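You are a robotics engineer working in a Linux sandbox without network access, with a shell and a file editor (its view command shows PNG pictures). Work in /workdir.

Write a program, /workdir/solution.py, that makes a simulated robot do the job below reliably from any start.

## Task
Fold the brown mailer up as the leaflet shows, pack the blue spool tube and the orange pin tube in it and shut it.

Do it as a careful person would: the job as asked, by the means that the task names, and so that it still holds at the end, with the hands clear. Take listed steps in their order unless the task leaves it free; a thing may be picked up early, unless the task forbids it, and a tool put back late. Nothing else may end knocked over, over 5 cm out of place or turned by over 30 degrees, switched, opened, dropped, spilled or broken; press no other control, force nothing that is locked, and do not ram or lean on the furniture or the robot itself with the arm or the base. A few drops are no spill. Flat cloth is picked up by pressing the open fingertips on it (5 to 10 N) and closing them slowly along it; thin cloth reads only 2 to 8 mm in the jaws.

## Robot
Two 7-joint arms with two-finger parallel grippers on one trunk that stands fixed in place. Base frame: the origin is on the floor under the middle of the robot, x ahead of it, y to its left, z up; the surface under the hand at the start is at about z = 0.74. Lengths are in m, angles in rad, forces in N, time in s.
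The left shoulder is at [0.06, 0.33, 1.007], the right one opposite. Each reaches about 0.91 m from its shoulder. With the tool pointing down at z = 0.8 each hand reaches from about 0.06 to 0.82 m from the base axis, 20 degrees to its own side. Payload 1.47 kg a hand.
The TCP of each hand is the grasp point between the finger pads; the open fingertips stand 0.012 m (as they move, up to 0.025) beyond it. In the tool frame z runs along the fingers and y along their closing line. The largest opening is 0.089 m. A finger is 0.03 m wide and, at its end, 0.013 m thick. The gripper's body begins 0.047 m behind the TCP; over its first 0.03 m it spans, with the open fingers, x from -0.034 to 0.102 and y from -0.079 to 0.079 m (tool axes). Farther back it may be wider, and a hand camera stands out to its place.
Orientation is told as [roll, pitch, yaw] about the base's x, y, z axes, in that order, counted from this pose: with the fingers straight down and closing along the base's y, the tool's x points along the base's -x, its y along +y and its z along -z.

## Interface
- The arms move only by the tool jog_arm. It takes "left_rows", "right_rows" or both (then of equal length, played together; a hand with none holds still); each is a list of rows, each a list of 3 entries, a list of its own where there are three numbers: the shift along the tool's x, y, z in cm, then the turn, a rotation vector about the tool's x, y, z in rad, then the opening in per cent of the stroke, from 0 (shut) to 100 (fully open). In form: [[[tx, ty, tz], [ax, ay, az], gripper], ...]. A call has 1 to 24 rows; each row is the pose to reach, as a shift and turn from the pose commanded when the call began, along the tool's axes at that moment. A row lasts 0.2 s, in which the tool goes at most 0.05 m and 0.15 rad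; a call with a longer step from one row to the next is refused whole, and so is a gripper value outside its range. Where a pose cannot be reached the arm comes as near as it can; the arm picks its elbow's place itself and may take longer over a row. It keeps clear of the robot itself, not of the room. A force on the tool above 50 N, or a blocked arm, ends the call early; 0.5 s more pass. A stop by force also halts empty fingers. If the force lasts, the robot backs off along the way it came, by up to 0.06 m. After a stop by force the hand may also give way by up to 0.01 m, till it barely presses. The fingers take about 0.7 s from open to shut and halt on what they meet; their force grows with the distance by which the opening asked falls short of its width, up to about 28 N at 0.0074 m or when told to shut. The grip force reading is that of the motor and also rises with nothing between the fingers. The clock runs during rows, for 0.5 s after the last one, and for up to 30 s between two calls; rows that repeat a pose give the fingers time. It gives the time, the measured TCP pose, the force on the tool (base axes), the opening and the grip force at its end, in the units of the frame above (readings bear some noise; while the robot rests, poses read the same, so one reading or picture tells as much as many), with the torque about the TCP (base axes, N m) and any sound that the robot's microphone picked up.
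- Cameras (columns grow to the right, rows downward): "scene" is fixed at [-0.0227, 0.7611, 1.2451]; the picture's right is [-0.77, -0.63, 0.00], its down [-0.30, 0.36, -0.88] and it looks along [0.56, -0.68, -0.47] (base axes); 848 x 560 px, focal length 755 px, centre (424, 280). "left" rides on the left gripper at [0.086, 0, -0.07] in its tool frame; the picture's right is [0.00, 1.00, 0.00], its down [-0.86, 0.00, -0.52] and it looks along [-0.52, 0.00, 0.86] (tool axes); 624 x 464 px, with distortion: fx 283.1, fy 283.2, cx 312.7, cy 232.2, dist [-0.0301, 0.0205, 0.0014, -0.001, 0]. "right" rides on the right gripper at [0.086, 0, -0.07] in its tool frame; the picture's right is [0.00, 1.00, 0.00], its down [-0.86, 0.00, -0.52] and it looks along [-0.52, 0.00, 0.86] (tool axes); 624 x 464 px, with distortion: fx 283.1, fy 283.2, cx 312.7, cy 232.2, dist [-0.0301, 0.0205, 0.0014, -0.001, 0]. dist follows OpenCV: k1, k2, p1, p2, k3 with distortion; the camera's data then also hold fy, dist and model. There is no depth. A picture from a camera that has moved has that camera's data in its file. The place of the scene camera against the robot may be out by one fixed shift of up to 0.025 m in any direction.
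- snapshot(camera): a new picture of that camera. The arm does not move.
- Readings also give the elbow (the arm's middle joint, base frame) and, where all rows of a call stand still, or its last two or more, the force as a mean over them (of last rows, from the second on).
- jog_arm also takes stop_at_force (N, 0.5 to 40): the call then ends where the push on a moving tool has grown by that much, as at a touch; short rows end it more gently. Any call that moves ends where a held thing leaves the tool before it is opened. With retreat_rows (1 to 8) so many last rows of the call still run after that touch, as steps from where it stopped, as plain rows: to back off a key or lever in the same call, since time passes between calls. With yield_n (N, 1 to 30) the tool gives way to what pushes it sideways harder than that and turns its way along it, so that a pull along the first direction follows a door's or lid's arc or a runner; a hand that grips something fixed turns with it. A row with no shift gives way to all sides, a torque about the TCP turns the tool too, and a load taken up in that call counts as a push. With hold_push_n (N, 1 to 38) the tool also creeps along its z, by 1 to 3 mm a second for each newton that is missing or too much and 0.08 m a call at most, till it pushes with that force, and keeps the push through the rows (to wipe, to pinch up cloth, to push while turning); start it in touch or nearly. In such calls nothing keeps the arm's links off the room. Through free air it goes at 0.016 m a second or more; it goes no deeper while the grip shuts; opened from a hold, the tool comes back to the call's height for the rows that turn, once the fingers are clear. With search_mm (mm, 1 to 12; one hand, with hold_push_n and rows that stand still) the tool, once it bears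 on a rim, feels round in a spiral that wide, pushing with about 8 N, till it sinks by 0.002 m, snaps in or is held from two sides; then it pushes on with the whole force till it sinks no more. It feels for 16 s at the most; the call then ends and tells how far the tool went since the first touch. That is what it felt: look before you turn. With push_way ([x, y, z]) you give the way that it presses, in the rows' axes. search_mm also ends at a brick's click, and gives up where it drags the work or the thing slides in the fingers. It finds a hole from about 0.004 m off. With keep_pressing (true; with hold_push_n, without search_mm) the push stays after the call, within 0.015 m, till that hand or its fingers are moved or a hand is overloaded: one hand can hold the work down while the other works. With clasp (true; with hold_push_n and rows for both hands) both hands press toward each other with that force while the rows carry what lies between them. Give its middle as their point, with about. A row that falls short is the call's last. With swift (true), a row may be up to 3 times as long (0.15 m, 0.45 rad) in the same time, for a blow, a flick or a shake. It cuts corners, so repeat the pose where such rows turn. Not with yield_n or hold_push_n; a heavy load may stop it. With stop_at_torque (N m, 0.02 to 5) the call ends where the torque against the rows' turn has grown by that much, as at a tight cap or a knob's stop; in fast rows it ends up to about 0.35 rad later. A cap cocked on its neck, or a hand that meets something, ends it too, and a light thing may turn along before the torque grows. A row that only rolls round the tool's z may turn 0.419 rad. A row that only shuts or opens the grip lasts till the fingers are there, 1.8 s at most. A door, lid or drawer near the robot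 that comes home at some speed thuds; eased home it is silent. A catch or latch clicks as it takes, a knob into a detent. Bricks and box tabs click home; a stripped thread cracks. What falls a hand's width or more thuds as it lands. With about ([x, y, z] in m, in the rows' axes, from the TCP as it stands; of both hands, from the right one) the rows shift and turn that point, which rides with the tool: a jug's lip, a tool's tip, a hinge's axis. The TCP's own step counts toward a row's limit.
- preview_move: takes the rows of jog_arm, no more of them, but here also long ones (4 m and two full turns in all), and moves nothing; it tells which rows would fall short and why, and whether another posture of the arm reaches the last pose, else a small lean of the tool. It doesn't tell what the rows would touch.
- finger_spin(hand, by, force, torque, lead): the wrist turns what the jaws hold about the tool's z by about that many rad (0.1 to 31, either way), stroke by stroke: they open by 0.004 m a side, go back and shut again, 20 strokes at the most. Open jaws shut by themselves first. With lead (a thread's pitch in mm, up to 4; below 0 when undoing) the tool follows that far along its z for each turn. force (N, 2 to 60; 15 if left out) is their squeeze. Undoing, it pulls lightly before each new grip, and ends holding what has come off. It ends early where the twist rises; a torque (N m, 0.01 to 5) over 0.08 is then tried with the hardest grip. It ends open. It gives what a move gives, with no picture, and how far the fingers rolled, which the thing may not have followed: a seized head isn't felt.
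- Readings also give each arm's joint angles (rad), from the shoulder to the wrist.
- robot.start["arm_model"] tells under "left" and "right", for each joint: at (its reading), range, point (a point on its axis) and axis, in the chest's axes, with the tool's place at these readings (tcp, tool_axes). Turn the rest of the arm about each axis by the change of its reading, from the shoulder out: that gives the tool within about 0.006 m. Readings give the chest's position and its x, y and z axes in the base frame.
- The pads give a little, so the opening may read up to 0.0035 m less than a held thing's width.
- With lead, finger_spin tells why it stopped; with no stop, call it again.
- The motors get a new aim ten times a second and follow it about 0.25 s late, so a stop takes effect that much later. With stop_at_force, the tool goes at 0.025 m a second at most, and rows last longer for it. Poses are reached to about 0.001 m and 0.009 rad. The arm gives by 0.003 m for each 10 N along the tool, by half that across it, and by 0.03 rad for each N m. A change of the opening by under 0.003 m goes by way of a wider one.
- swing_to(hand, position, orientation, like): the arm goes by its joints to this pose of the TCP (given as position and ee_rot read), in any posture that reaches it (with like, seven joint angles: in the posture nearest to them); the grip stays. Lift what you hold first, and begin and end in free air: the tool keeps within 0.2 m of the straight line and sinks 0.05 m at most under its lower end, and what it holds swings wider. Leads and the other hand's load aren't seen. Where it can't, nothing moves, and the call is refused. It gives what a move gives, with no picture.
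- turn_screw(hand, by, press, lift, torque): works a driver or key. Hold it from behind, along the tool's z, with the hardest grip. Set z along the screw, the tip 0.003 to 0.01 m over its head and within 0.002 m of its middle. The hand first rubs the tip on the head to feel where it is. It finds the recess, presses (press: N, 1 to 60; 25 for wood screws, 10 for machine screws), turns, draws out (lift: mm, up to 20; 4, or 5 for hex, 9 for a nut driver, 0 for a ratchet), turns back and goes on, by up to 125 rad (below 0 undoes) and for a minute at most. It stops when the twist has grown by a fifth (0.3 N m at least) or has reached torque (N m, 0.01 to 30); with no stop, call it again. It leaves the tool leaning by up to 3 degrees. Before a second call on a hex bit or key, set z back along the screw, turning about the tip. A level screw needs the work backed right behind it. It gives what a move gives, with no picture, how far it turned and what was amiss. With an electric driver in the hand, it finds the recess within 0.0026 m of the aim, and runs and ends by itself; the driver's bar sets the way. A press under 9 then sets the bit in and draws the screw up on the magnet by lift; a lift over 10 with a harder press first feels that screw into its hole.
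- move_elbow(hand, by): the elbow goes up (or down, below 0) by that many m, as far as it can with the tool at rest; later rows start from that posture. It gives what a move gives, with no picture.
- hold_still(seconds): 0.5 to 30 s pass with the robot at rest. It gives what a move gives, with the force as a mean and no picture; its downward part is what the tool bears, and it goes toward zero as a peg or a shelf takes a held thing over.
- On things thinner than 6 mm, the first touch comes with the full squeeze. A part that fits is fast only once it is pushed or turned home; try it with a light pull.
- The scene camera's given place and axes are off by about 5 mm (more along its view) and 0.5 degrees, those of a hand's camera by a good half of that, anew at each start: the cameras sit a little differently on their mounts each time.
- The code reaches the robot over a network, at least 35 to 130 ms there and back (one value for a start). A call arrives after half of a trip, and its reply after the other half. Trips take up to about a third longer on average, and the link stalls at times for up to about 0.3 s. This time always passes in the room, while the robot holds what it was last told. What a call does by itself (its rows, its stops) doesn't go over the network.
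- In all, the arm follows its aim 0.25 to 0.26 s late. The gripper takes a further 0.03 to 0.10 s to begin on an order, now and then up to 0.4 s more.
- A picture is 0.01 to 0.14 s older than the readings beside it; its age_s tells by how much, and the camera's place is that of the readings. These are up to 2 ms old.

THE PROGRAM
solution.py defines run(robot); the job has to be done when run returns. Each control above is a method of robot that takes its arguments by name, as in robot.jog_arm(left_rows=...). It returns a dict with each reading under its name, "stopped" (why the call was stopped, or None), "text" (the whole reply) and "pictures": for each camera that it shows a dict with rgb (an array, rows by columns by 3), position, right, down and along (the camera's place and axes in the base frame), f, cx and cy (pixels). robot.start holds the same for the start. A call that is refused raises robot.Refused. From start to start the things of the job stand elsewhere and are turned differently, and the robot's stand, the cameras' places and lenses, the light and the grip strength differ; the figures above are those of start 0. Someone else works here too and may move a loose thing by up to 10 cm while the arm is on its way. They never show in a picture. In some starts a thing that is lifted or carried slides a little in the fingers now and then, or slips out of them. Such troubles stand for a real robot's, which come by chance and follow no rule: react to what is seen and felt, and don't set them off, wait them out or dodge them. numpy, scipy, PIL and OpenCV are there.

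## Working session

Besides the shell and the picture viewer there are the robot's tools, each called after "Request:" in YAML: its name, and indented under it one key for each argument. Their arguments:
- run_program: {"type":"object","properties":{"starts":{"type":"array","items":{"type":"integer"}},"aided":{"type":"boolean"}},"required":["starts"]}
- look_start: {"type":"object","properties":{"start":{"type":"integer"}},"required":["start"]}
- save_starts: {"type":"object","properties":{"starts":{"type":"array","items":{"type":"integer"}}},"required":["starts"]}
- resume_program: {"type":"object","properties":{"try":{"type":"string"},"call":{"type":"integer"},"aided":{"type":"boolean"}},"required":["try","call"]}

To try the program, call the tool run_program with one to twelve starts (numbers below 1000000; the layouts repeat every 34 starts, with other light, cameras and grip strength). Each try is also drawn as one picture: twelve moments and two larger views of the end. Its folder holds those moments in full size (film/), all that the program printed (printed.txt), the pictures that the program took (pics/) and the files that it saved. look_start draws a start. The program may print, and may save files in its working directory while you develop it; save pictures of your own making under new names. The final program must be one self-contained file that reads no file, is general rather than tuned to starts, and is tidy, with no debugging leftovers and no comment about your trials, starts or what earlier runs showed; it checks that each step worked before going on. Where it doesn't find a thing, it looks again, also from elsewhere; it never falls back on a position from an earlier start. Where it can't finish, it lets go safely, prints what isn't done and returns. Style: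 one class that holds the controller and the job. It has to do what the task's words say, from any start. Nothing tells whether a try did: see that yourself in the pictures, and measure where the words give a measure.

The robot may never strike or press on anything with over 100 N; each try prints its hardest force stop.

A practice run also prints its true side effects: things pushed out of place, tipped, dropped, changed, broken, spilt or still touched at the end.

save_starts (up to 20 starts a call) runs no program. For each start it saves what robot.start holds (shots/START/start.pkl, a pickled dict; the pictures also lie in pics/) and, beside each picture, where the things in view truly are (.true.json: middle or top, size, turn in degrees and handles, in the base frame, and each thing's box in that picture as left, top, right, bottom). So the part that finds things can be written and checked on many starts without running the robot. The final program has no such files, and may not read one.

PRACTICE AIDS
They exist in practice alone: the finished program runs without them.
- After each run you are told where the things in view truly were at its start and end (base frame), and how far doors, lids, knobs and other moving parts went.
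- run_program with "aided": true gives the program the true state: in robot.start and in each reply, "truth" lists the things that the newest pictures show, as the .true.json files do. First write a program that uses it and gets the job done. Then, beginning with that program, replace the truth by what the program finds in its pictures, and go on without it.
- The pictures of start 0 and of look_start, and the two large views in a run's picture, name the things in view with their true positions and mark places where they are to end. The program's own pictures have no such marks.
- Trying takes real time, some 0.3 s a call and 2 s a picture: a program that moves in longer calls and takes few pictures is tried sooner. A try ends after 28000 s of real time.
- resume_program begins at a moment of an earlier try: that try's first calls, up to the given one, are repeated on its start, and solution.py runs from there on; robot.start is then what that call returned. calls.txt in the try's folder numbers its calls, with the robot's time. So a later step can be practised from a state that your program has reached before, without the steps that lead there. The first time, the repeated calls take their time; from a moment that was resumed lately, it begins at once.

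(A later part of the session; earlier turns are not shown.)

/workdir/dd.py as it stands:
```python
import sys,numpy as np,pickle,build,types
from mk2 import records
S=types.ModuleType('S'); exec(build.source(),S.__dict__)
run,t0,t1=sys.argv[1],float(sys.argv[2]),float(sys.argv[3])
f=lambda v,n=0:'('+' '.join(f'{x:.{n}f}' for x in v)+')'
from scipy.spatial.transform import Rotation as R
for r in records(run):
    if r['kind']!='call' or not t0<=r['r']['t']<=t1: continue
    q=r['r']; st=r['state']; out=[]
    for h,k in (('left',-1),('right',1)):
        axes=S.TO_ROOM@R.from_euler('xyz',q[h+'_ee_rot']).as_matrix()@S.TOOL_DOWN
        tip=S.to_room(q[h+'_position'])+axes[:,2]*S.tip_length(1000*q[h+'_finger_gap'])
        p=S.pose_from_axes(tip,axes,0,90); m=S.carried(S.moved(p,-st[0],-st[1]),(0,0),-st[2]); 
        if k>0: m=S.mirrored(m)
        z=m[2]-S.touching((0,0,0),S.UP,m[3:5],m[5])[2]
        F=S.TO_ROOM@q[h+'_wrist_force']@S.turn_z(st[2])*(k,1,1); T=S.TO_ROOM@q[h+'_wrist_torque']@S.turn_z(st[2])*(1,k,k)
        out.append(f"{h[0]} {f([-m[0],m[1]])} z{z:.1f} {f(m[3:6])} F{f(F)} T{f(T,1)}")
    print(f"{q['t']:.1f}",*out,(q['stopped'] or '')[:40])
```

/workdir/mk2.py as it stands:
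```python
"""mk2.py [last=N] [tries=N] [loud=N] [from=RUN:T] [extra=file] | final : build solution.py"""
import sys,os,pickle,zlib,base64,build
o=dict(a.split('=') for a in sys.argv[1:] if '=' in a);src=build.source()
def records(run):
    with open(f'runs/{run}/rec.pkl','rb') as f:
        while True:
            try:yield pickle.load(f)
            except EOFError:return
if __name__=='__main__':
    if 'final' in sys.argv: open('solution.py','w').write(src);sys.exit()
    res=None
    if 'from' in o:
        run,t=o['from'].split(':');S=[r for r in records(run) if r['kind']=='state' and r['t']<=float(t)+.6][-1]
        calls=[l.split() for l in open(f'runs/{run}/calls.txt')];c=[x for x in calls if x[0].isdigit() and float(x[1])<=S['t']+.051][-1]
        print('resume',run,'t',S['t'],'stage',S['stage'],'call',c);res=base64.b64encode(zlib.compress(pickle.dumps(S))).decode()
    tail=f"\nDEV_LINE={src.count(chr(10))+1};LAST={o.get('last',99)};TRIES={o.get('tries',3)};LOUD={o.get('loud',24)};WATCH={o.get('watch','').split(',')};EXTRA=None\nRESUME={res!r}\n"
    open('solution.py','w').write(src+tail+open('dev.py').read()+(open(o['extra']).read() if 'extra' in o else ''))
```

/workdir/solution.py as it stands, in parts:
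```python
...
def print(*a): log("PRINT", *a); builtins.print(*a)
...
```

```bash
cd /workdir; sed -n '1570,1585p' runs/081_start253/solution.py | cut -c1-130; python3 dd.py 081_start253 493 526 | cut -c1-170; echo; grep -n "> roll_side r" runs/081_start255/log.txt; python3 - <<'E'
import glob,os
r='runs/081_start253'
F=sorted((os.path.basename(f)[:-4] for f in glob.glob(r+'/pics/*.png')),key=lambda n:int(n.split('_')[0]))[3:]
S=[l.split() for l in open(r+'/calls.txt') if 'snapshot' in l and l[0].isdigit()]
print([(s[0],s[1],f) for s,f in zip(S,F) if 470<float(s[1])<600])
E
```

```text
        self.move([behind_end(start, 0, 24), behind_end(60, 0, 21), behind_end(75, 0, 18), behind_end(90, 0)],
                  speed=20, hold=3)
        self.move([behind_end(91, top) for top in (15, 30, 45, 60, 75, 90)], speed=10, hold=5)
        self.move([jaws(44, 54, -93), jaws(27, 43)], speed=8, hold=3)
        self.move([jaws(19, 32), jaws(18, 26)], speed=4, hold=3)
        self.move([jaws(19, 18), jaws(20, 10), opened(jaws(20, 10), 0)], speed=3, hold=4)
        self.move(opened(jaws(20, 10), 5.5), hold=4)
        self.move([opened(jaws(z, 10), 5.5) for z in (10, 5)], speed=4, hold=4)
        self.move([opened(jaws(16, 10), 5.5), opened(jaws(16, 10), 24), opened(jaws(76, 10), 24)])
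        top = pose((-84, -8, 62), (0, 0), -90)
        self.move([raised(top, 14), raised(top, 8)], hold=2)
        self.move(raised(top, -8), speed=3, hold=3)
        self.move([raised(top, 20), moved(top, -80, 0, 60)])

    def build_side(self, side):
        """Fold in both ears of one side and lock its double wall over them."""
496.5 l (45 -52) z12.1 (-12 -0 180) F(-1 1 5) T(-0.0 -0.2 0.0) r (221 -13) z138.3 (-0 -0 -53) F(-1 1 1) T(0.0 -0.0 -0.0) 
497.7 l (45 -52) z12.1 (-12 -0 180) F(0 -0 8) T(-0.1 0.4 0.0) r (221 -13) z68.1 (-0 -0 -53) F(-1 0 -0) T(-0.0 -0.0 0.0) 
500.3 l (45 -52) z12.1 (-12 -0 180) F(-1 1 6) T(-0.0 -0.1 -0.0) r (122 -12) z109.7 (-0 -0 -62) F(0 -0 -0) T(-0.0 -0.0 -0.0) 
505.0 l (45 -52) z12.0 (-12 -0 180) F(0 -0 8) T(-0.0 0.4 0.1) r (71 -8) z66.8 (0 0 -82) F(-0 -1 1) T(-0.0 0.0 0.0) 
507.4 l (45 -53) z11.5 (-12 -0 180) F(1 -1 7) T(0.0 0.3 0.1) r (68 -7) z27.5 (0 -0 -90) F(4 1 5) T(-0.0 -0.1 0.0) 
509.4 l (45 -53) z11.1 (-12 -0 180) F(1 1 6) T(0.1 0.4 0.1) r (78 -7) z19.1 (-0 0 -90) F(3 1 5) T(0.1 -0.1 0.0) 
511.8 l (45 -53) z10.9 (-12 -0 180) F(-0 -0 4) T(0.1 0.4 0.1) r (82 -8) z19.0 (-1 -0 -90) F(-2 1 3) T(-0.2 0.3 0.0) 
513.6 l (44 -53) z10.8 (-12 -0 180) F(-1 0 4) T(0.0 0.5 0.1) r (82 -8) z19.1 (-1 0 -90) F(-2 -0 2) T(0.1 0.4 0.0) 
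516.0 l (44 -53) z10.7 (-12 -0 180) F(0 1 5) T(0.0 0.4 0.1) r (83 -8) z19.1 (-0 -0 -90) F(5 -11 33) T(-0.3 -0.1 -0.1) 
517.6 l (45 -53) z10.8 (-12 -0 180) F(-0 -0 5) T(0.1 -0.1 -0.0) r (84 -9) z75.9 (0 -0 -90) F(0 1 0) T(-0.0 -0.0 0.0) 
519.4 l (45 -53) z10.8 (-12 -0 180) F(-0 -0 6) T(-0.0 0.4 0.1) r (85 -7) z69.7 (0 -0 -90) F(-0 -1 -1) T(0.0 0.0 0.0) 
521.8 l (45 -53) z10.7 (-12 -0 180) F(0 -0 5) T(0.1 0.4 0.1) r (83 -7) z61.7 (-0 -0 -90) F(3 -4 14) T(-0.1 -0.0 0.0) 
523.4 l (45 -53) z10.7 (-12 -0 180) F(-1 1 4) T(0.0 -0.1 0.1) r (165 -12) z121.9 (-0 0 -90) F(-0 -0 -0) T(0.0 0.0 0.0) 
525.4 l (45 -53) z10.6 (-12 -0 180) F(-1 -0 6) T(0.0 -0.2 0.0) r (165 0) z135.0 (-20 0 0) F(0 -0 -0) T(0.0 -0.0 0.0) 

63:> roll_side r 472
[('239', '475.1', '274_right'), ('240', '475.3', '275_scene'), ('248', '492.7', '283_right'), ('249', '492.9', '284_scene'), ('264', '525.5', '300_right'), ('265', '525.7', '301_scene'), ('274', '542.9', '310_right'), ('275', '543.1', '311_scene'), ('292', '597.0', '329_right'), ('293', '597.2', '330_scene')]
```

```bash
cd /workdir; python3 dd.py 081_start255 480 497 | cut -c1-170; python3 dd.py 081_start253 508 516.5 >/dev/null; python3 - <<'E'
import cv2,numpy as np,pickle
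from mk2 import records
for run,a,b in (('081_start253',504,517),('081_start255',483,497)):
    print(run,[(round(r['r']['t']),round(1000*r['r']['right_finger_gap'],1),round(r['r']['right_grip_force'])) for r in records(run) if r['kind']=='call' and a<r['r']['t']<b])
P='runs/081_start253/pics/'
a=[cv2.resize(cv2.imread(P+n+'.png')[30:300,190:450],None,fx=1.6,fy=1.6) for n in ('274_right','283_right','300_right')]
cv2.imwrite('view/m.png',(255*(np.hstack(a)/255.)**.7).astype('u1'))
E
```

```text
481.2 l (46 -52) z12.1 (-12 -0 180) F(-1 0 6) T(0.0 -0.2 -0.0) r (121 -12) z109.2 (0 0 -62) F(1 -0 -1) T(-0.0 -0.0 0.1) 
485.2 l (45 -52) z11.9 (-12 -0 180) F(-1 0 5) T(0.0 -0.3 -0.0) r (71 -8) z65.9 (-0 0 -82) F(0 -0 1) T(-0.0 0.0 0.0) 
488.1 l (46 -52) z11.7 (-12 -0 180) F(1 -1 7) T(0.0 -0.5 0.0) r (69 -8) z27.0 (0 0 -90) F(3 -1 3) T(0.0 0.0 0.0) 
490.1 l (47 -52) z11.2 (-12 -0 180) F(4 -1 5) T(0.0 0.4 0.0) r (77 -7) z20.9 (0 -0 -90) F(3 1 6) T(0.0 -0.1 0.0) 
492.7 l (45 -52) z11.0 (-12 -0 180) F(-1 0 5) T(0.0 -0.4 -0.1) r (86 -7) z21.3 (0 0 -90) F(3 1 6) T(-0.0 -0.1 -0.0) 
494.7 l (45 -53) z10.9 (-12 -0 180) F(-0 1 5) T(0.0 -0.4 -0.1) r (86 -8) z21.3 (0 0 -90) F(4 -0 5) T(-0.0 -0.2 0.0) 
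081_start253 [(505, 61.8, 0), (507, 44.3, 2), (509, 25.1, 3), (512, 19.1, 16), (514, 18.0, 22), (516, 15.4, 21)]
081_start255 [(485, 62.0, 0), (488, 43.8, 1), (490, 24.6, 4), (493, 9.3, 16), (495, 9.3, 17)]
```

View /workdir/view/m.png

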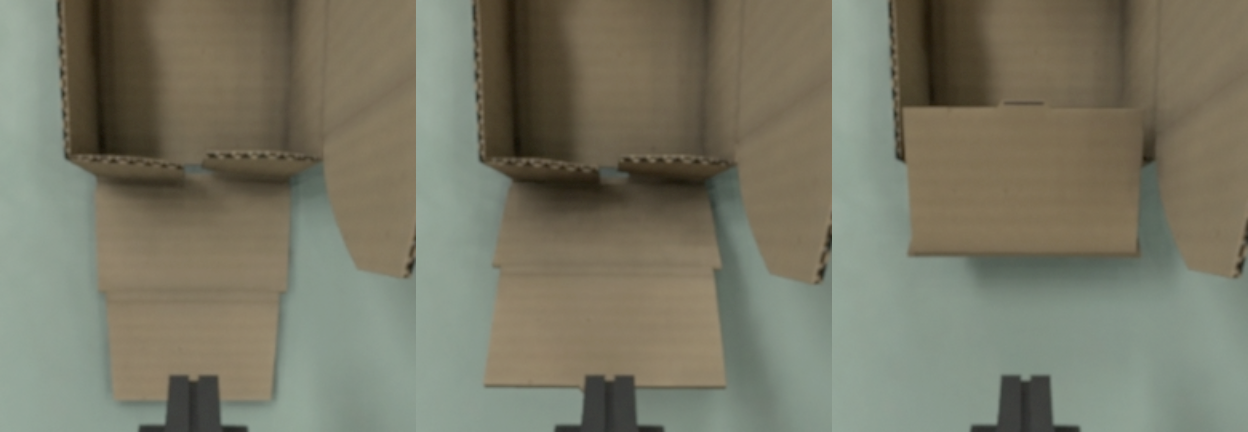

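```bash
cd /workdir && grep -n "def " src/f_fold* | head -80
```

```text
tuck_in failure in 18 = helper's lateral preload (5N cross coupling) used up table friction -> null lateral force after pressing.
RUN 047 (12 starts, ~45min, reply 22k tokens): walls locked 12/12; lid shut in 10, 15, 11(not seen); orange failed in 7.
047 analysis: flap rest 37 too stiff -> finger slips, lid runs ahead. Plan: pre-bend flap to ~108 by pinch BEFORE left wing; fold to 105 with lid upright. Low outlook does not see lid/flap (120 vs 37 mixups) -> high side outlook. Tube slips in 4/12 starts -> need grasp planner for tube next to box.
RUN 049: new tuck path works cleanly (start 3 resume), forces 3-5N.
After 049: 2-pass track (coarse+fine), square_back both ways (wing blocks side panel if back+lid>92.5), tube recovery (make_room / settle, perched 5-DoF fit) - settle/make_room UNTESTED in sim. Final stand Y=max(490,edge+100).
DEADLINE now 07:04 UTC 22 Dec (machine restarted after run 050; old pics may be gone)
4:    def on_floor(self, angle):
9:    def crease_back(self):
11:        def lift(angle, bite=0):
34:    def fold_front(self):
36:        def lift(angle, depth=14, bite=0):
55:    def fold_back(self):
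57:        def push(angle, radius, depth=0, x=15, lean=8):
60:        def lift(angle, depth=56):
87:    def raise_walls(self):
93:    def pinching(self):
96:    def hold_front(self):
103:        def grip(gap=0, y=0):
106:        def step():
123:    def release_front(self):
130:    def slide_to(self, place):
143:    def back_ear(self, angle, height, radius, wall=85):
148:    def crease_back_ear(self):
150:        def push(angle):
151:            def at(*values):
167:    def press_back_ear(self):
169:        def push(angle):
181:    def square_back(self):
183:        def wall():
186:        def push(y):
189:        def step():
199:    def fold_front_ear(self):
200:        def push(angle):
215:    def lift_side(self):
217:        def lift(angle, depth, bite=0):
240:    def roll_side(self):
242:        def behind_end(outer, top, depth=16):
243:            def along(angle):
256:        def jaws(z, gap, outside=-89.5):
277:    def build_side(self, side):
301:    def fold_wing(self):
303:        def push(angle):
304:            def at(*values):
321:    def crease_flap(self):
325:        def pinch(angle, gap=0, x=-54):
336:    def prepare_lid(self, side):
347:    def steady_box(self, press):
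354:    def on_flap(self, lid, flap, radius=39):
368:    def ease(self, way, speed, limit=12):
374:    def press_lid(self, start, radius):
376:        def on_lid(lid):
387:    def tuck_flap(self, lid, flap):
400:    def close_lid(self):
415:    def shut(self):
417:        def check():
431:    def stages(self):
443:    def run(self):
455:def run(robot):
```

```bash
cd /workdir && cat src/f_fold*
```

```text
    # The front and back walls

    def on_floor(self, angle):
        """The shut fingers on the floor, when that is turned up by angle about the back wall's crease."""
        point = vec(-15, 51.5, HALF) + turn_x(-angle) @ vec(0, -33, HALF)
        return touching(point, turn_x(-angle) @ UP, (0, 0.45 * angle), 90)

    def crease_back(self):
        """Hold the back wall down, lift the floor by its overhanging end, then press the floor flat again."""
        def lift(angle, bite=0):
            return hook(51.5, 161.4, angle, np.interp(angle, (15, 50), (14, 28)), bite)

        if self.holder:
            self.holder = None
            self.back_off(self.worker)
        if not self.at_home(2):
            self.lay_out()
        hold = touching((15, 88, 3), UP, (0, 22), 90)
        self.reach(assist=moved(lift(0), 30, -12, 120))
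        self.reach(raised(hold, 90))
        self.move([raised(hold, 40), raised(hold, 8)], [moved(lift(0), 0, -12, 50), moved(lift(0), 0, -12)], hold=1)
        self.move(raised(hold, -6), speed=6, hold=3)
        self.bear_down(self.worker, 18)
        self.move(assist=lift(0, 3), speed=6, hold=1)
        self.move(assist=[lift(angle, 3) for angle in (5, 10, 15, 20, 30, 40, 50, 62, 75, 88, 100)], speed=20, hold=1)
        self.wait(4.5)
        self.move(assist=[lift(angle) for angle in (85, 70, 55, 42)] + [moved(lift(42), y=-35)])
        self.move([raised(hold, 15), moved(self.on_floor(48), 0, 6, 6)], moved(lift(42), y=-55))
        self.move([self.on_floor(angle) for angle in (48, 36, 24, 12, 0)], speed=8)
        self.move(raised(self.on_floor(0), -7), pose((70, -115, 140), (0, -20), 270), speed=12, hold=1)
        self.holder = self.worker

    def fold_front(self):
        """Hook the front wall from under the table's edge and bend it well over, so that it springs back upright."""
        def lift(angle, depth=14, bite=0):
            over = max(0, angle - 90)
            return hook(-51.5, 58.4, angle, depth, bite, 38 + 0.15 * over, 27 + 0.22 * over)

        if not self.holder:
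            self.reach(raised(self.on_floor(0), 130))
            self.move(raised(self.on_floor(0), 10), speed=20, hold=1)
            self.move(raised(self.on_floor(0), -5), speed=6, hold=3)
            self.holder = self.worker
        self.bear_down(self.worker, 14)
        start = max(0, self.fold("front") - 4)
        self.reach(assist=moved(lift(start), 30, -15, 110))
        self.move(assist=[moved(lift(start), 0, -15, 50), moved(lift(start), 0, -12)], hold=1)
        self.move(assist=lift(start, bite=5), speed=6, hold=1)
        self.move(assist=[lift(a, bite=6 - a / 10) for a in (10, 20, 30, 45, 60) if a > start]
                  + [lift(a, 12) for a in (75, 90, 105, 120, 135, 144)], speed=12, hold=2)
        self.wait(8)
        self.move(assist=[lift(120), lift(95), lift(78), moved(lift(78), 0, -10, 10), moved(lift(78), 80, -10, 65)])

    def fold_back(self):
        """Hold a side panel down and push the back wall, with the lid on it, up and well over."""
        def push(angle, radius, depth=0, x=15, lean=8):
            return mirrored_in_y(hook(-51.5, radius, angle, depth, 0, x, lean))

        def lift(angle, depth=56):
            return push(angle, 210.5, depth, -35 + 0.7 * (angle - 44), -4 + 0.23 * max(0, angle - 62))

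        start = self.fold("back") + 2
        hold = touching((170, -5, 3), UP, (15, 0), 0)
        behind = moved(lift(start, 52), y=14)
        above = raised(behind, 78) - vec(0, 0, 0, 0, 8, 0, 0)
        if self.holder:
            self.holder = None
            self.move([raised(self.pose_of(self.worker), 110), pose((-35, 120, 185), (0, -10), 90), above])
        else:
            self.reach(moved(above, -150))
            self.move(above)
        self.reach(assist=pose((170, -15, 110), (15, 0), 0))
        self.move(behind, raised(hold, 8), hold=1)
        self.move(assist=raised(hold, -6), speed=6, hold=3)
        self.bear_down(self.helper, 15)
        self.move([lift(a) for a in (start, 52, 62, 74, 80, 90, 100, 114) if a >= start], speed=25, hold=1)
        self.move([push(117, 120), push(120, 70)], speed=15, hold=1)
        self.move([push(a, 70) for a in (128, 136, 146, 156)], speed=8, hold=2)
        self.wait(8)
        away = moved(push(92, 150), 0, 30, 10)
        self.move([push(140, 70), push(125, 70), push(112, 80), push(108, 150), push(92, 150), away])
        self.move([moved(away, -90, 0, 30), pose((-215, 60, 170), (0, 0), 90)], raised(hold, 110))
        for side in HANDS:
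            self.state[self.panel(f"{side} back ear") + 2] = -13

    def raise_walls(self):
        self.move(*(opened(self.pose_of(hand), 0) for hand in HANDS))
        self.crease("back", self.crease_back, 46, 25, "right")
        self.crease("front", self.fold_front, 82, 74, "right")
        self.crease("back", self.fold_back, 90, 85, *HANDS)

    def pinching(self):
        return 1 < self.gap(self.helper) < 7

    def hold_front(self):
        """Pinch the front wall with the helping hand and bear down on it; higher up once the box is full.

        A wall that overhangs the table is first slid onto it, so that the mailer does not tip.
        """
        x, z, lean = (30, 36, 5) if min(self.fold(f"{side} outer") for side in HANDS) > 70 else (45, 16, 12)

        def grip(gap=0, y=0):
            return pose((x, y - 51.5, z), (lean, 0), 0, gap)

        def step():
            wide = grip(36, -np.clip(45 * cos(self.fold("front")), -5, 9))
            self.reach(assist=moved(wide, 70, -10, 125 - z))
            self.move(assist=[moved(wide, 15, 0, 90 - z), moved(wide, 13, 0, 75 - z), wide], speed=25, hold=1)
            self.move(assist=[grip(20, -1), grip()], speed=5, hold=3)
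            if not self.pinching():
                raise Setback("the fingers missed the wall")
            if self.state[1] < self.edge + 52:
                self.move(assist=raised(grip(), 2))
                self.state[1] = self.stand[1]
                self.move(assist=raised(grip(), 2), speed=10, hold=1)
            self.move(assist=raised(grip(), -4), speed=6, hold=2)
            self.holder = self.helper

        self.achieve("the front wall cannot be gripped", lambda: self.holder, step,
                     lambda: self.look(self.worker, guesses=({"front": 90}, {})))

    def release_front(self):
        loose = opened(raised(self.pose_of(self.helper), 4), 24)
        self.move(assist=[opened(loose, 0), loose], hold=2)
        over = moved(loose, 0.2 * (78 - loose[2]), 0, 78 - loose[2])
        self.move(assist=[over, pose((130, -70, 115), (5, 0), 0, 24), pose((200, -50, 140), (5, 0), 0)], speed=30)
        self.holder = None

    def slide_to(self, place):
        """Slide the mailer by its held front wall, unless it stands about there."""
        if (abs(self.state[:3] - place) < (25, 15, 6)).all():
            return
        aside, grip = self.pose_of(self.worker), self.pose_of(self.helper)
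        self.move(assist=raised(grip, 6))
        self.state[:3] = place
        self.move(aside, raised(grip, 6), speed=12, turn_rate=2.5)
        self.move(assist=grip, speed=6, hold=1)
        self.look(self.worker)

    # The ears

    def back_ear(self, angle, height, radius, wall=85):
        """A point on the outer face of the back ear, and the normal there."""
        axes = turn_x(wall) @ turn_y(angle)
        return vec(-85, 51.5, HALF) + axes @ vec(-radius, height, -HALF), -axes[:, 2]

    def crease_back_ear(self):
        """Break the back ear's crease from behind, low down, so that the wall does not go with it."""
        def push(angle):
            def at(*values):
                return np.interp(angle, (0, 30, 55, 90, 125), values)

            lean, spin = (at(-36, -42, -36, -40, -44), at(24, 4, -8, -17, -17)), at(186, 212, 205, 180, 180)
            if angle > 40:
                return touching(*self.back_ear(angle, at(0, 0, 16, 23, 26), at(0, 0, 42, 37, 37), at(0, 0, 90, 86, 86)),
                                lean, spin)
            point = self.back_ear(angle, at(17, 16, 16, 0, 0), 43, at(85, 88, 88, 0, 0))[0]
            return pose(point, lean, spin, contact=(FINGER, -12.7, -5))

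        behind = moved(push(0), y=12 - 43 * sin(min(0, self.fold("back ear"))))
        self.reach(pose((-230, 20, 130), (-10, 0), 170))
        self.move([moved(behind, -45, 0, 60), moved(behind, -25, 0, 5), behind], hold=1)
        self.move([push(a) for a in (0, 10, 20, 30, 40, 55, 70, 85, 100, 116)], speed=12, hold=12)
        self.move([push(a) for a in (100, 80, 62)] + [moved(push(62), -30, 0, 30), pose((-200, -10, 125), (-5, 0), 180)])

    def press_back_ear(self):
        """Bend the back ear far over with an upright finger, so that it stays square."""
        def push(angle):
            return touching(*self.back_ear(angle, 13, 27), (1, np.interp(angle, (60, 120), (-26, -21))), -75)

        start = np.clip(self.fold("back ear") + 4, 50, 80)
        beside = moved(push(start), -33, -6, 2)
        self.reach(pose((-170, -10, 110), (0, -10), -75))
        self.move([moved(beside, -5, -25, 60), beside], hold=1)
        self.move([push(a) for a in (start, start + 8, 90, 110, 130, 145, 158)], speed=12, hold=6)
        self.wait(5)
        self.move([push(130), push(105), push(85), moved(push(85), -10), moved(push(85), -12, -25, 60),
                   pose((-170, -15, 115), (-5, -10), -60)])

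    def square_back(self):
        """Push the back wall by the lid's wing until it is upright, yet leaves the side panel room to pass the wing."""
        def wall():
            return self.fold("back") + max(0, self.fold("lid"))

        def push(y):
            return pose((-122, y, 112), (-22, 0), 0)

        def step():
            start, end = (108, 62) if wall() < 90 else (10, 43)
            self.reach(pose((-190, 10, 120), (-15, 0), 0))
            self.move([moved(push(start), -68, 0, 8), push(start)])
            self.move(push(end), speed=15, hold=3)
            self.move([push((start + end) / 2), moved(push(start), -78, 0, 8), pose((-200, 0, 130), (-15, 0), 0)])

        self.achieve(None, lambda: self.fold("back") >= 85 and wall() < 92.5, step,
                     lambda: self.look(self.worker, guesses=({"back": 88},)), 2)

    def fold_front_ear(self):
        def push(angle):
            axes = turn_z(-angle)
            return touching(vec(-85, -52, 34) + axes @ vec(-30, -HALF, 0), -axes[:, 1],
                            (-14, np.interp(angle, (20, 90), (0, -15))), 175)

        start = np.clip(self.fold("front ear") - 5, 0, 70)
        before = moved(push(start), -14 * sin(start), -14 * cos(start))
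        self.reach(pose((-190, -30, 115), (-10, 0), 175))
        self.move([raised(before, 50), before], hold=1)
        self.move([push(a) for a in (start, 20, 40, 60, 80, 100, 120, 140, 158) if a >= start], speed=15, hold=16)
        self.move([push(a) for a in (135, 110, 85, 70)] + [moved(push(70), -20, -10, 45),
                                                          pose((-190, -30, 115), (-10, 0), 175)])

    # The side walls

    def lift_side(self):
        """Roll the blank on its far side, get a finger under the side panel and crease it."""
        def lift(angle, depth, bite=0):
            axes = turn_y(angle)
            end = vec(-88.3, -22, HALF) + axes @ vec(bite - 123.3, 0, -HALF)
            way = vec(-sin(35), 0, cos(35)) if angle < 55 else -axes[:, 0]
            return pose(end - depth * way, (-35, 0), 0, contact=(FINGER, 0, 0))

        down = self.pose_of(self.helper)
        level = raised(down, 4)
        roll, pivot = (7.5, 88) if self.fold(f"{self.helper} outer") > 45 else (5.3, 212)
        rolled = np.r_[vec(pivot, 0, 0) + turn_y(roll) @ (level[:3] - (pivot, 0, 0)), level[3] + roll, level[4:]]
        under = raised(lift(0, 15, 4), 33)
        self.reach(pose((-220, -10, 110), (-20, 0), 0))
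        self.move([moved(under, -20, 10, 50), moved(under, -25)], [level, rolled], hold=1)
        try:
            self.move(under, speed=8, hold=1)
            self.move([lift(25, 15, 5), lift(35, 15, 5), lift(40, 17, 5)], [(level + rolled) / 2, level, down],
                      speed=8, hold=4)
        except Setback:
            self.move(assist=down, speed=8)
            raise
        self.move([lift(a, 20, 3) for a in (50, 60, 75, 85, 96)], speed=20, hold=10)
        self.move([lift(a, 20) for a in (70, 50, 42)] + [moved(lift(42, 20), -14), moved(lift(42, 20), -16, 0, 70)])

    def roll_side(self):
        """Stand the outer wall up, roll the inner wall over the ears and squeeze it until its tab clicks in."""
        def behind_end(outer, top, depth=16):
            def along(angle):
                return vec(-cos(angle), 0, sin(angle))

            total = outer + top
            normal = vec(-sin(total), 0, -cos(total))
            spin, gap = np.interp(total, (46, 90, 180), (-52, -62, -82)), np.interp(top, (30, 90), (30, 62))
            end = vec(-88.3, -4, HALF) + 59 * along(outer) + 6.7 * along(outer + top / 2) + 57.6 * along(total)
            if total < 90:
                finger = touching(end + HALF * normal - depth * UP, vec(-1, 0, 0), (0, 0), spin)
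            else:
                finger = touching(end + HALF * normal - depth * along(total), normal, (0, 0), spin)
            return opened(moved(finger, gap / 2 * sin(spin), -gap / 2 * cos(spin)), gap)

        def jaws(z, gap, outside=-89.5):
            return pose((outside + gap / 2, -8, z), (0, 0), -90, gap)

        start = np.clip(self.fold("outer"), 35, 58)
        before = moved(behind_end(start, 0, 24), -18)
        self.reach(moved(before, 0, 0, 70))
        self.move([moved(before, -5, 0, 30), before])
        self.move([behind_end(start, 0, 24), behind_end(60, 0, 21), behind_end(75, 0, 18), behind_end(90, 0)],
                  speed=20, hold=3)
        self.move([behind_end(91, top) for top in (15, 30, 45, 60, 75, 90)], speed=10, hold=5)
        self.move([jaws(44, 54, -93), jaws(27, 43)], speed=8, hold=3)
        self.move([jaws(19, 32), jaws(18, 26)], speed=4, hold=3)
        self.move([jaws(19, 18), jaws(20, 10), opened(jaws(20, 10), 0)], speed=3, hold=4)
        self.move(opened(jaws(20, 10), 5.5), hold=4)
        self.move([opened(jaws(z, 10), 5.5) for z in (10, 5)], speed=4, hold=4)
        self.move([opened(jaws(16, 10), 5.5), opened(jaws(16, 10), 24), opened(jaws(76, 10), 24)])
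        top = pose((-84, -8, 62), (0, 0), -90)
        self.move([raised(top, 14), raised(top, 8)], hold=2)
        self.move(raised(top, -8), speed=3, hold=3)
        self.move([raised(top, 20), moved(top, -80, 0, 60)])

    def build_side(self, side):
        """Fold in both ears of one side and lock its double wall over them."""
        self.side = side
        self.hold_front()
        self.slide_to(self.stand)
        self.crease("back ear", self.crease_back_ear, 65, 42)
        self.crease("back ear", self.press_back_ear, 91, 78)
        self.square_back()
        self.crease("front ear", self.fold_front_ear, 91, 78)
        self.crease("outer", self.lift_side, 46, 30)
        self.square_back()
        shapes = [dict(zip(("outer", "top", "inner"), angles)) for angles in ((90, 90, 90), (51, 54, 40), (48, 0, 0))]
        self.achieve(f"the {side} wall does not lock", lambda: self.fold("outer") > 78, self.roll_side,
                     lambda: self.look(self.worker, guesses=shapes))
        for name in ("outer", "top", "inner", "front ear", "back ear"):
            self.state[self.panel(name) + 2] = 90
        if side == "right":
            self.stand = vec(-20, max(490, self.edge + 100), 0)
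            self.slide_to(self.stand)
        self.release_front()
        self.look(*HANDS)

    # The lid

    def fold_wing(self):
        """Bend a wing of the upright lid far over, so that it stays square."""
        def push(angle):
            def at(*values):
                return np.interp(angle, (0, 30, 60, 90, 130, 165), values)

            axes = turn_z(angle)
            point = vec(-77, 51.5, 60.6 + at(47, 47, 50, 51, 51, 50)) + axes @ vec(-at(45, 45, 40, 38, 38, 38), HALF, 0)
            lean, spin = (at(-28, -34, -36, -40, -45, -45), at(18, 4, -6, -12, -18, -24)), at(186, 210, 200, 185, 180, 180)
            if angle <= 30:
                return pose(point, lean, spin, contact=(FINGER, -12.7, -5))
            return touching(point, axes[:, 1], lean, spin)

        behind = moved(push(0), y=14)
        self.reach(pose((-200, 40, 150), (-15, 0), 180))
        self.move([moved(behind, -50, 0, 10), behind], hold=1)
        self.move([push(a) for a in (0, 10, 20, 30, 45, 60, 75, 90, 110, 130, 145, 160)], speed=12, hold=4)
        self.wait(5)
        self.move([push(135), push(110), push(88), moved(push(88), -60, 0, 30), pose((-200, 0, 160), (-10, 0), 180)])

    def crease_flap(self):
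        """Pinch the tuck flap from the side and turn it forward: far enough to go in, but still springy."""
        lid = turn_x(self.fold("back") + self.fold("lid") - 90)

        def pinch(angle, gap=0, x=-54):
            point = vec(x, 51.5, 60.6) + lid @ (99.4 * UP + turn_x(angle) @ (31 * UP))
            return pose_from_axes(point, lid @ turn_x(angle) @ turn_y(-75) @ TOOL_DOWN, gap, 180 - 0.85 * angle)

        start = max(0, self.fold("flap"))
        self.reach(raised(pinch(start, x=-135), 15))
        self.move([pinch(start, 30, -110), pinch(start, 30)], hold=1)
        self.move([pinch(start, 15), pinch(start)], speed=5, hold=3)
        self.move([pinch(a) for a in (start, 15, 30, 45, 60, 75, 90, 108) if a >= start], turn_rate=4, hold=8)
        self.move([pinch(85), pinch(62), pinch(62, 24), pinch(62, 24, -135), pinch(62, 0, -165)])

    def prepare_lid(self, side):
        self.side = side
        self.outlook = pose((-170, 0, 285), (-33, 0), 180)
        self.hold_front()
        self.slide_to(self.stand)
        if side == "left":
            self.crease("flap", self.crease_flap, 58, 48)
        self.crease("wing", self.fold_wing, 92, 80)
        self.release_front()
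        self.look(*HANDS)

    def steady_box(self, press):
        """Bear down on the side wall with the helping hand, at the pose press."""
        self.reach(assist=moved(press, 80, 0, 70))
        self.move(assist=[moved(press, 10, 0, 30), raised(press, 5)], hold=1)
        self.move(assist=raised(press, -6), speed=5, hold=3)
        self.bear_down(self.helper, 18)

    def on_flap(self, lid, flap, radius=39):
        """Open jaws with the front finger on the flap, radius from its crease, and the rear one on the lid."""
        tilt = lid + flap - 90
        lean = (-12, np.interp(tilt, (-55, -5, 48, 85), (14, 4, -12, -19)))
        axes, normal, lid_normal = tool_axes(lean, 180), turn_x(tilt) @ UP, turn_x(lid - 90) @ UP
        inner = normal @ axes[:, 1] > 0
        point = (LID_HINGE + turn_x(lid) @ (99.4 * UP) + turn_x(tilt) @ vec(0, -radius - 7 * inner, HALF)
                 + normal * FINGER * abs(normal @ axes[:, 0]) + 7 * inner * axes[:, 1])
        gap = 56
        if lid > 10:
            gap = (lid_normal @ (LID_HINGE - point) + np.interp(lid, (52, 62), (2, 0))
                   + FINGER * abs(lid_normal @ axes[:, 0])) / (lid_normal @ axes[:, 1])
        return pose(point, lean, 180, gap, (0, -gap / 2, 0))

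    def ease(self, way, speed, limit=12):
        """Move the lid on by a way of poses, unless it binds."""
        self.move(way, speed=speed, hold=3)
        if np.linalg.norm(self.force(self.worker)) > limit:
            raise Setback("the lid binds")

    def press_lid(self, start, radius):
        """Push the lid home with the rear finger, radius from its hinge, and keep it there for a while."""
        def on_lid(lid):
            lean = (-12, np.interp(lid, (75, 82, 90, 94), (-15, -8, -2, 0)))
            lift = HALF + FINGER * abs(turn_x(lid - 90) @ UP @ tool_axes(lean, 180)[:, 0])
            return pose(LID_HINGE + turn_x(lid) @ vec(0, lift, radius), lean, 180, 52, (0, 26, 0))

        if self.pose_of(self.worker)[2] > 125:
            self.move([raised(on_lid(start), 50), raised(on_lid(start), 10)], hold=1)
        self.ease([on_lid(lid) for lid in (start, 82, 90, 94, 97) if lid >= start], 4, 20)
        self.wait(6)
        self.move(raised(on_lid(90), 30), speed=8)

    def tuck_flap(self, lid, flap):
        """Turn the lid down with open jaws: the front finger folds the flap in while the rear one drives the lid."""
        above = self.on_flap(lid, flap)
        self.move([pose((-60, 40, 260), (-10, 0), 180), raised(above, 45), raised(above, 10)], hold=1)
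        self.ease([above] + [self.on_flap(lid + 2, a) for a in (70, 80, 92, 106) if a > flap], 8)
        if lid < 48:
            self.ease([self.on_flap(a, 108) for a in (15, 28, 40, 50) if a > lid + 2], 8)
        self.ease(self.on_flap(55, 114, 37), 6)
        self.ease([self.on_flap(59, 114, 36), self.on_flap(63, 114, 34)], 6, 16)
        last = self.on_flap(74, 103, 18)
        self.ease([self.on_flap(68, 111, 27), last], 6, 16)
        self.press_lid(75, np.linalg.norm((last[:3] + tcp(last)[1][:, 1] * last[6] / 2 - LID_HINGE)[1:]))

    def close_lid(self):
        lid = self.fold("back") + self.fold("lid") - 90
        self.steady_box(pose((97, -8, 65), (20, 0), 0, 40))
        self.reach(pose((-170, 30, 240), (-10, 0), 180))
        try:
            if lid > 66:
                self.press_lid(lid, 70)
            else:
                self.tuck_flap(lid, self.fold("flap"))
        finally:
            loose = opened(raised(self.pose_of(self.worker), 10), OPEN)
            self.move([loose, pose((10, 0, 225), (-12, 0), 180, OPEN)], speed=20)
        self.move(pose((-170, 0, 240), (-20, 0), 180),
                  [raised(self.pose_of(self.helper), 40), pose((190, 0, 200), (10, 0), 0, 40)])

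    def shut(self):
        """Shut the lid. Only from low down does a lid that stands just ajar show against the room."""
        def check():
            self.look(*HANDS, guesses=[{"lid": lid, "flap": flap} for lid, flap in shapes])
            if self.fold("lid") > 70:
                self.reach(pose((-190, 0, 135), (-45, 0), 180))
                self.track([self.view(self.worker)], [{"lid": lid} for lid in (91, 85, 78)])
                self.reach(self.outlook)

        self.side = "left"
        shapes = ((91, 88), (75, 102), (53, 65), (25, 55), (12, 52), (0, 50))
        self.achieve("the lid does not stay shut", lambda: self.fold("back") + self.fold("lid") > 175.5,
                     self.close_lid, check, 4)

    # The job

    def stages(self):
        return [("find the things", self.survey),
                ("lay out the blank", self.lay_out),
                ("raise the front and back walls", self.raise_walls),
                ("lock the left wall", lambda: self.build_side("left")),
                ("lock the right wall", lambda: self.build_side("right")),
                ("pack the blue spool tube", lambda: self.pack(BLUE)),
                ("pack the orange pin tube", lambda: self.pack(BLUE, ORANGE)),
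                ("fold the right wing", lambda: self.prepare_lid("right")),
                ("fold the left wing and the flap", lambda: self.prepare_lid("left")),
                ("shut the lid", self.shut)]

    def run(self):
        stages = self.stages()
        for index, (_, stage) in enumerate(stages):
            try:
                stage()
            except (Unfinished, Setback, self.robot.Refused) as trouble:
                self.back_off(*HANDS)
                print(f"Stopped: {trouble}. Not done: {', '.join(name for name, _ in stages[index:])}.")
                return
        print("The mailer is folded, packed and shut.")


def run(robot):
    MailerJob(robot).run()
```

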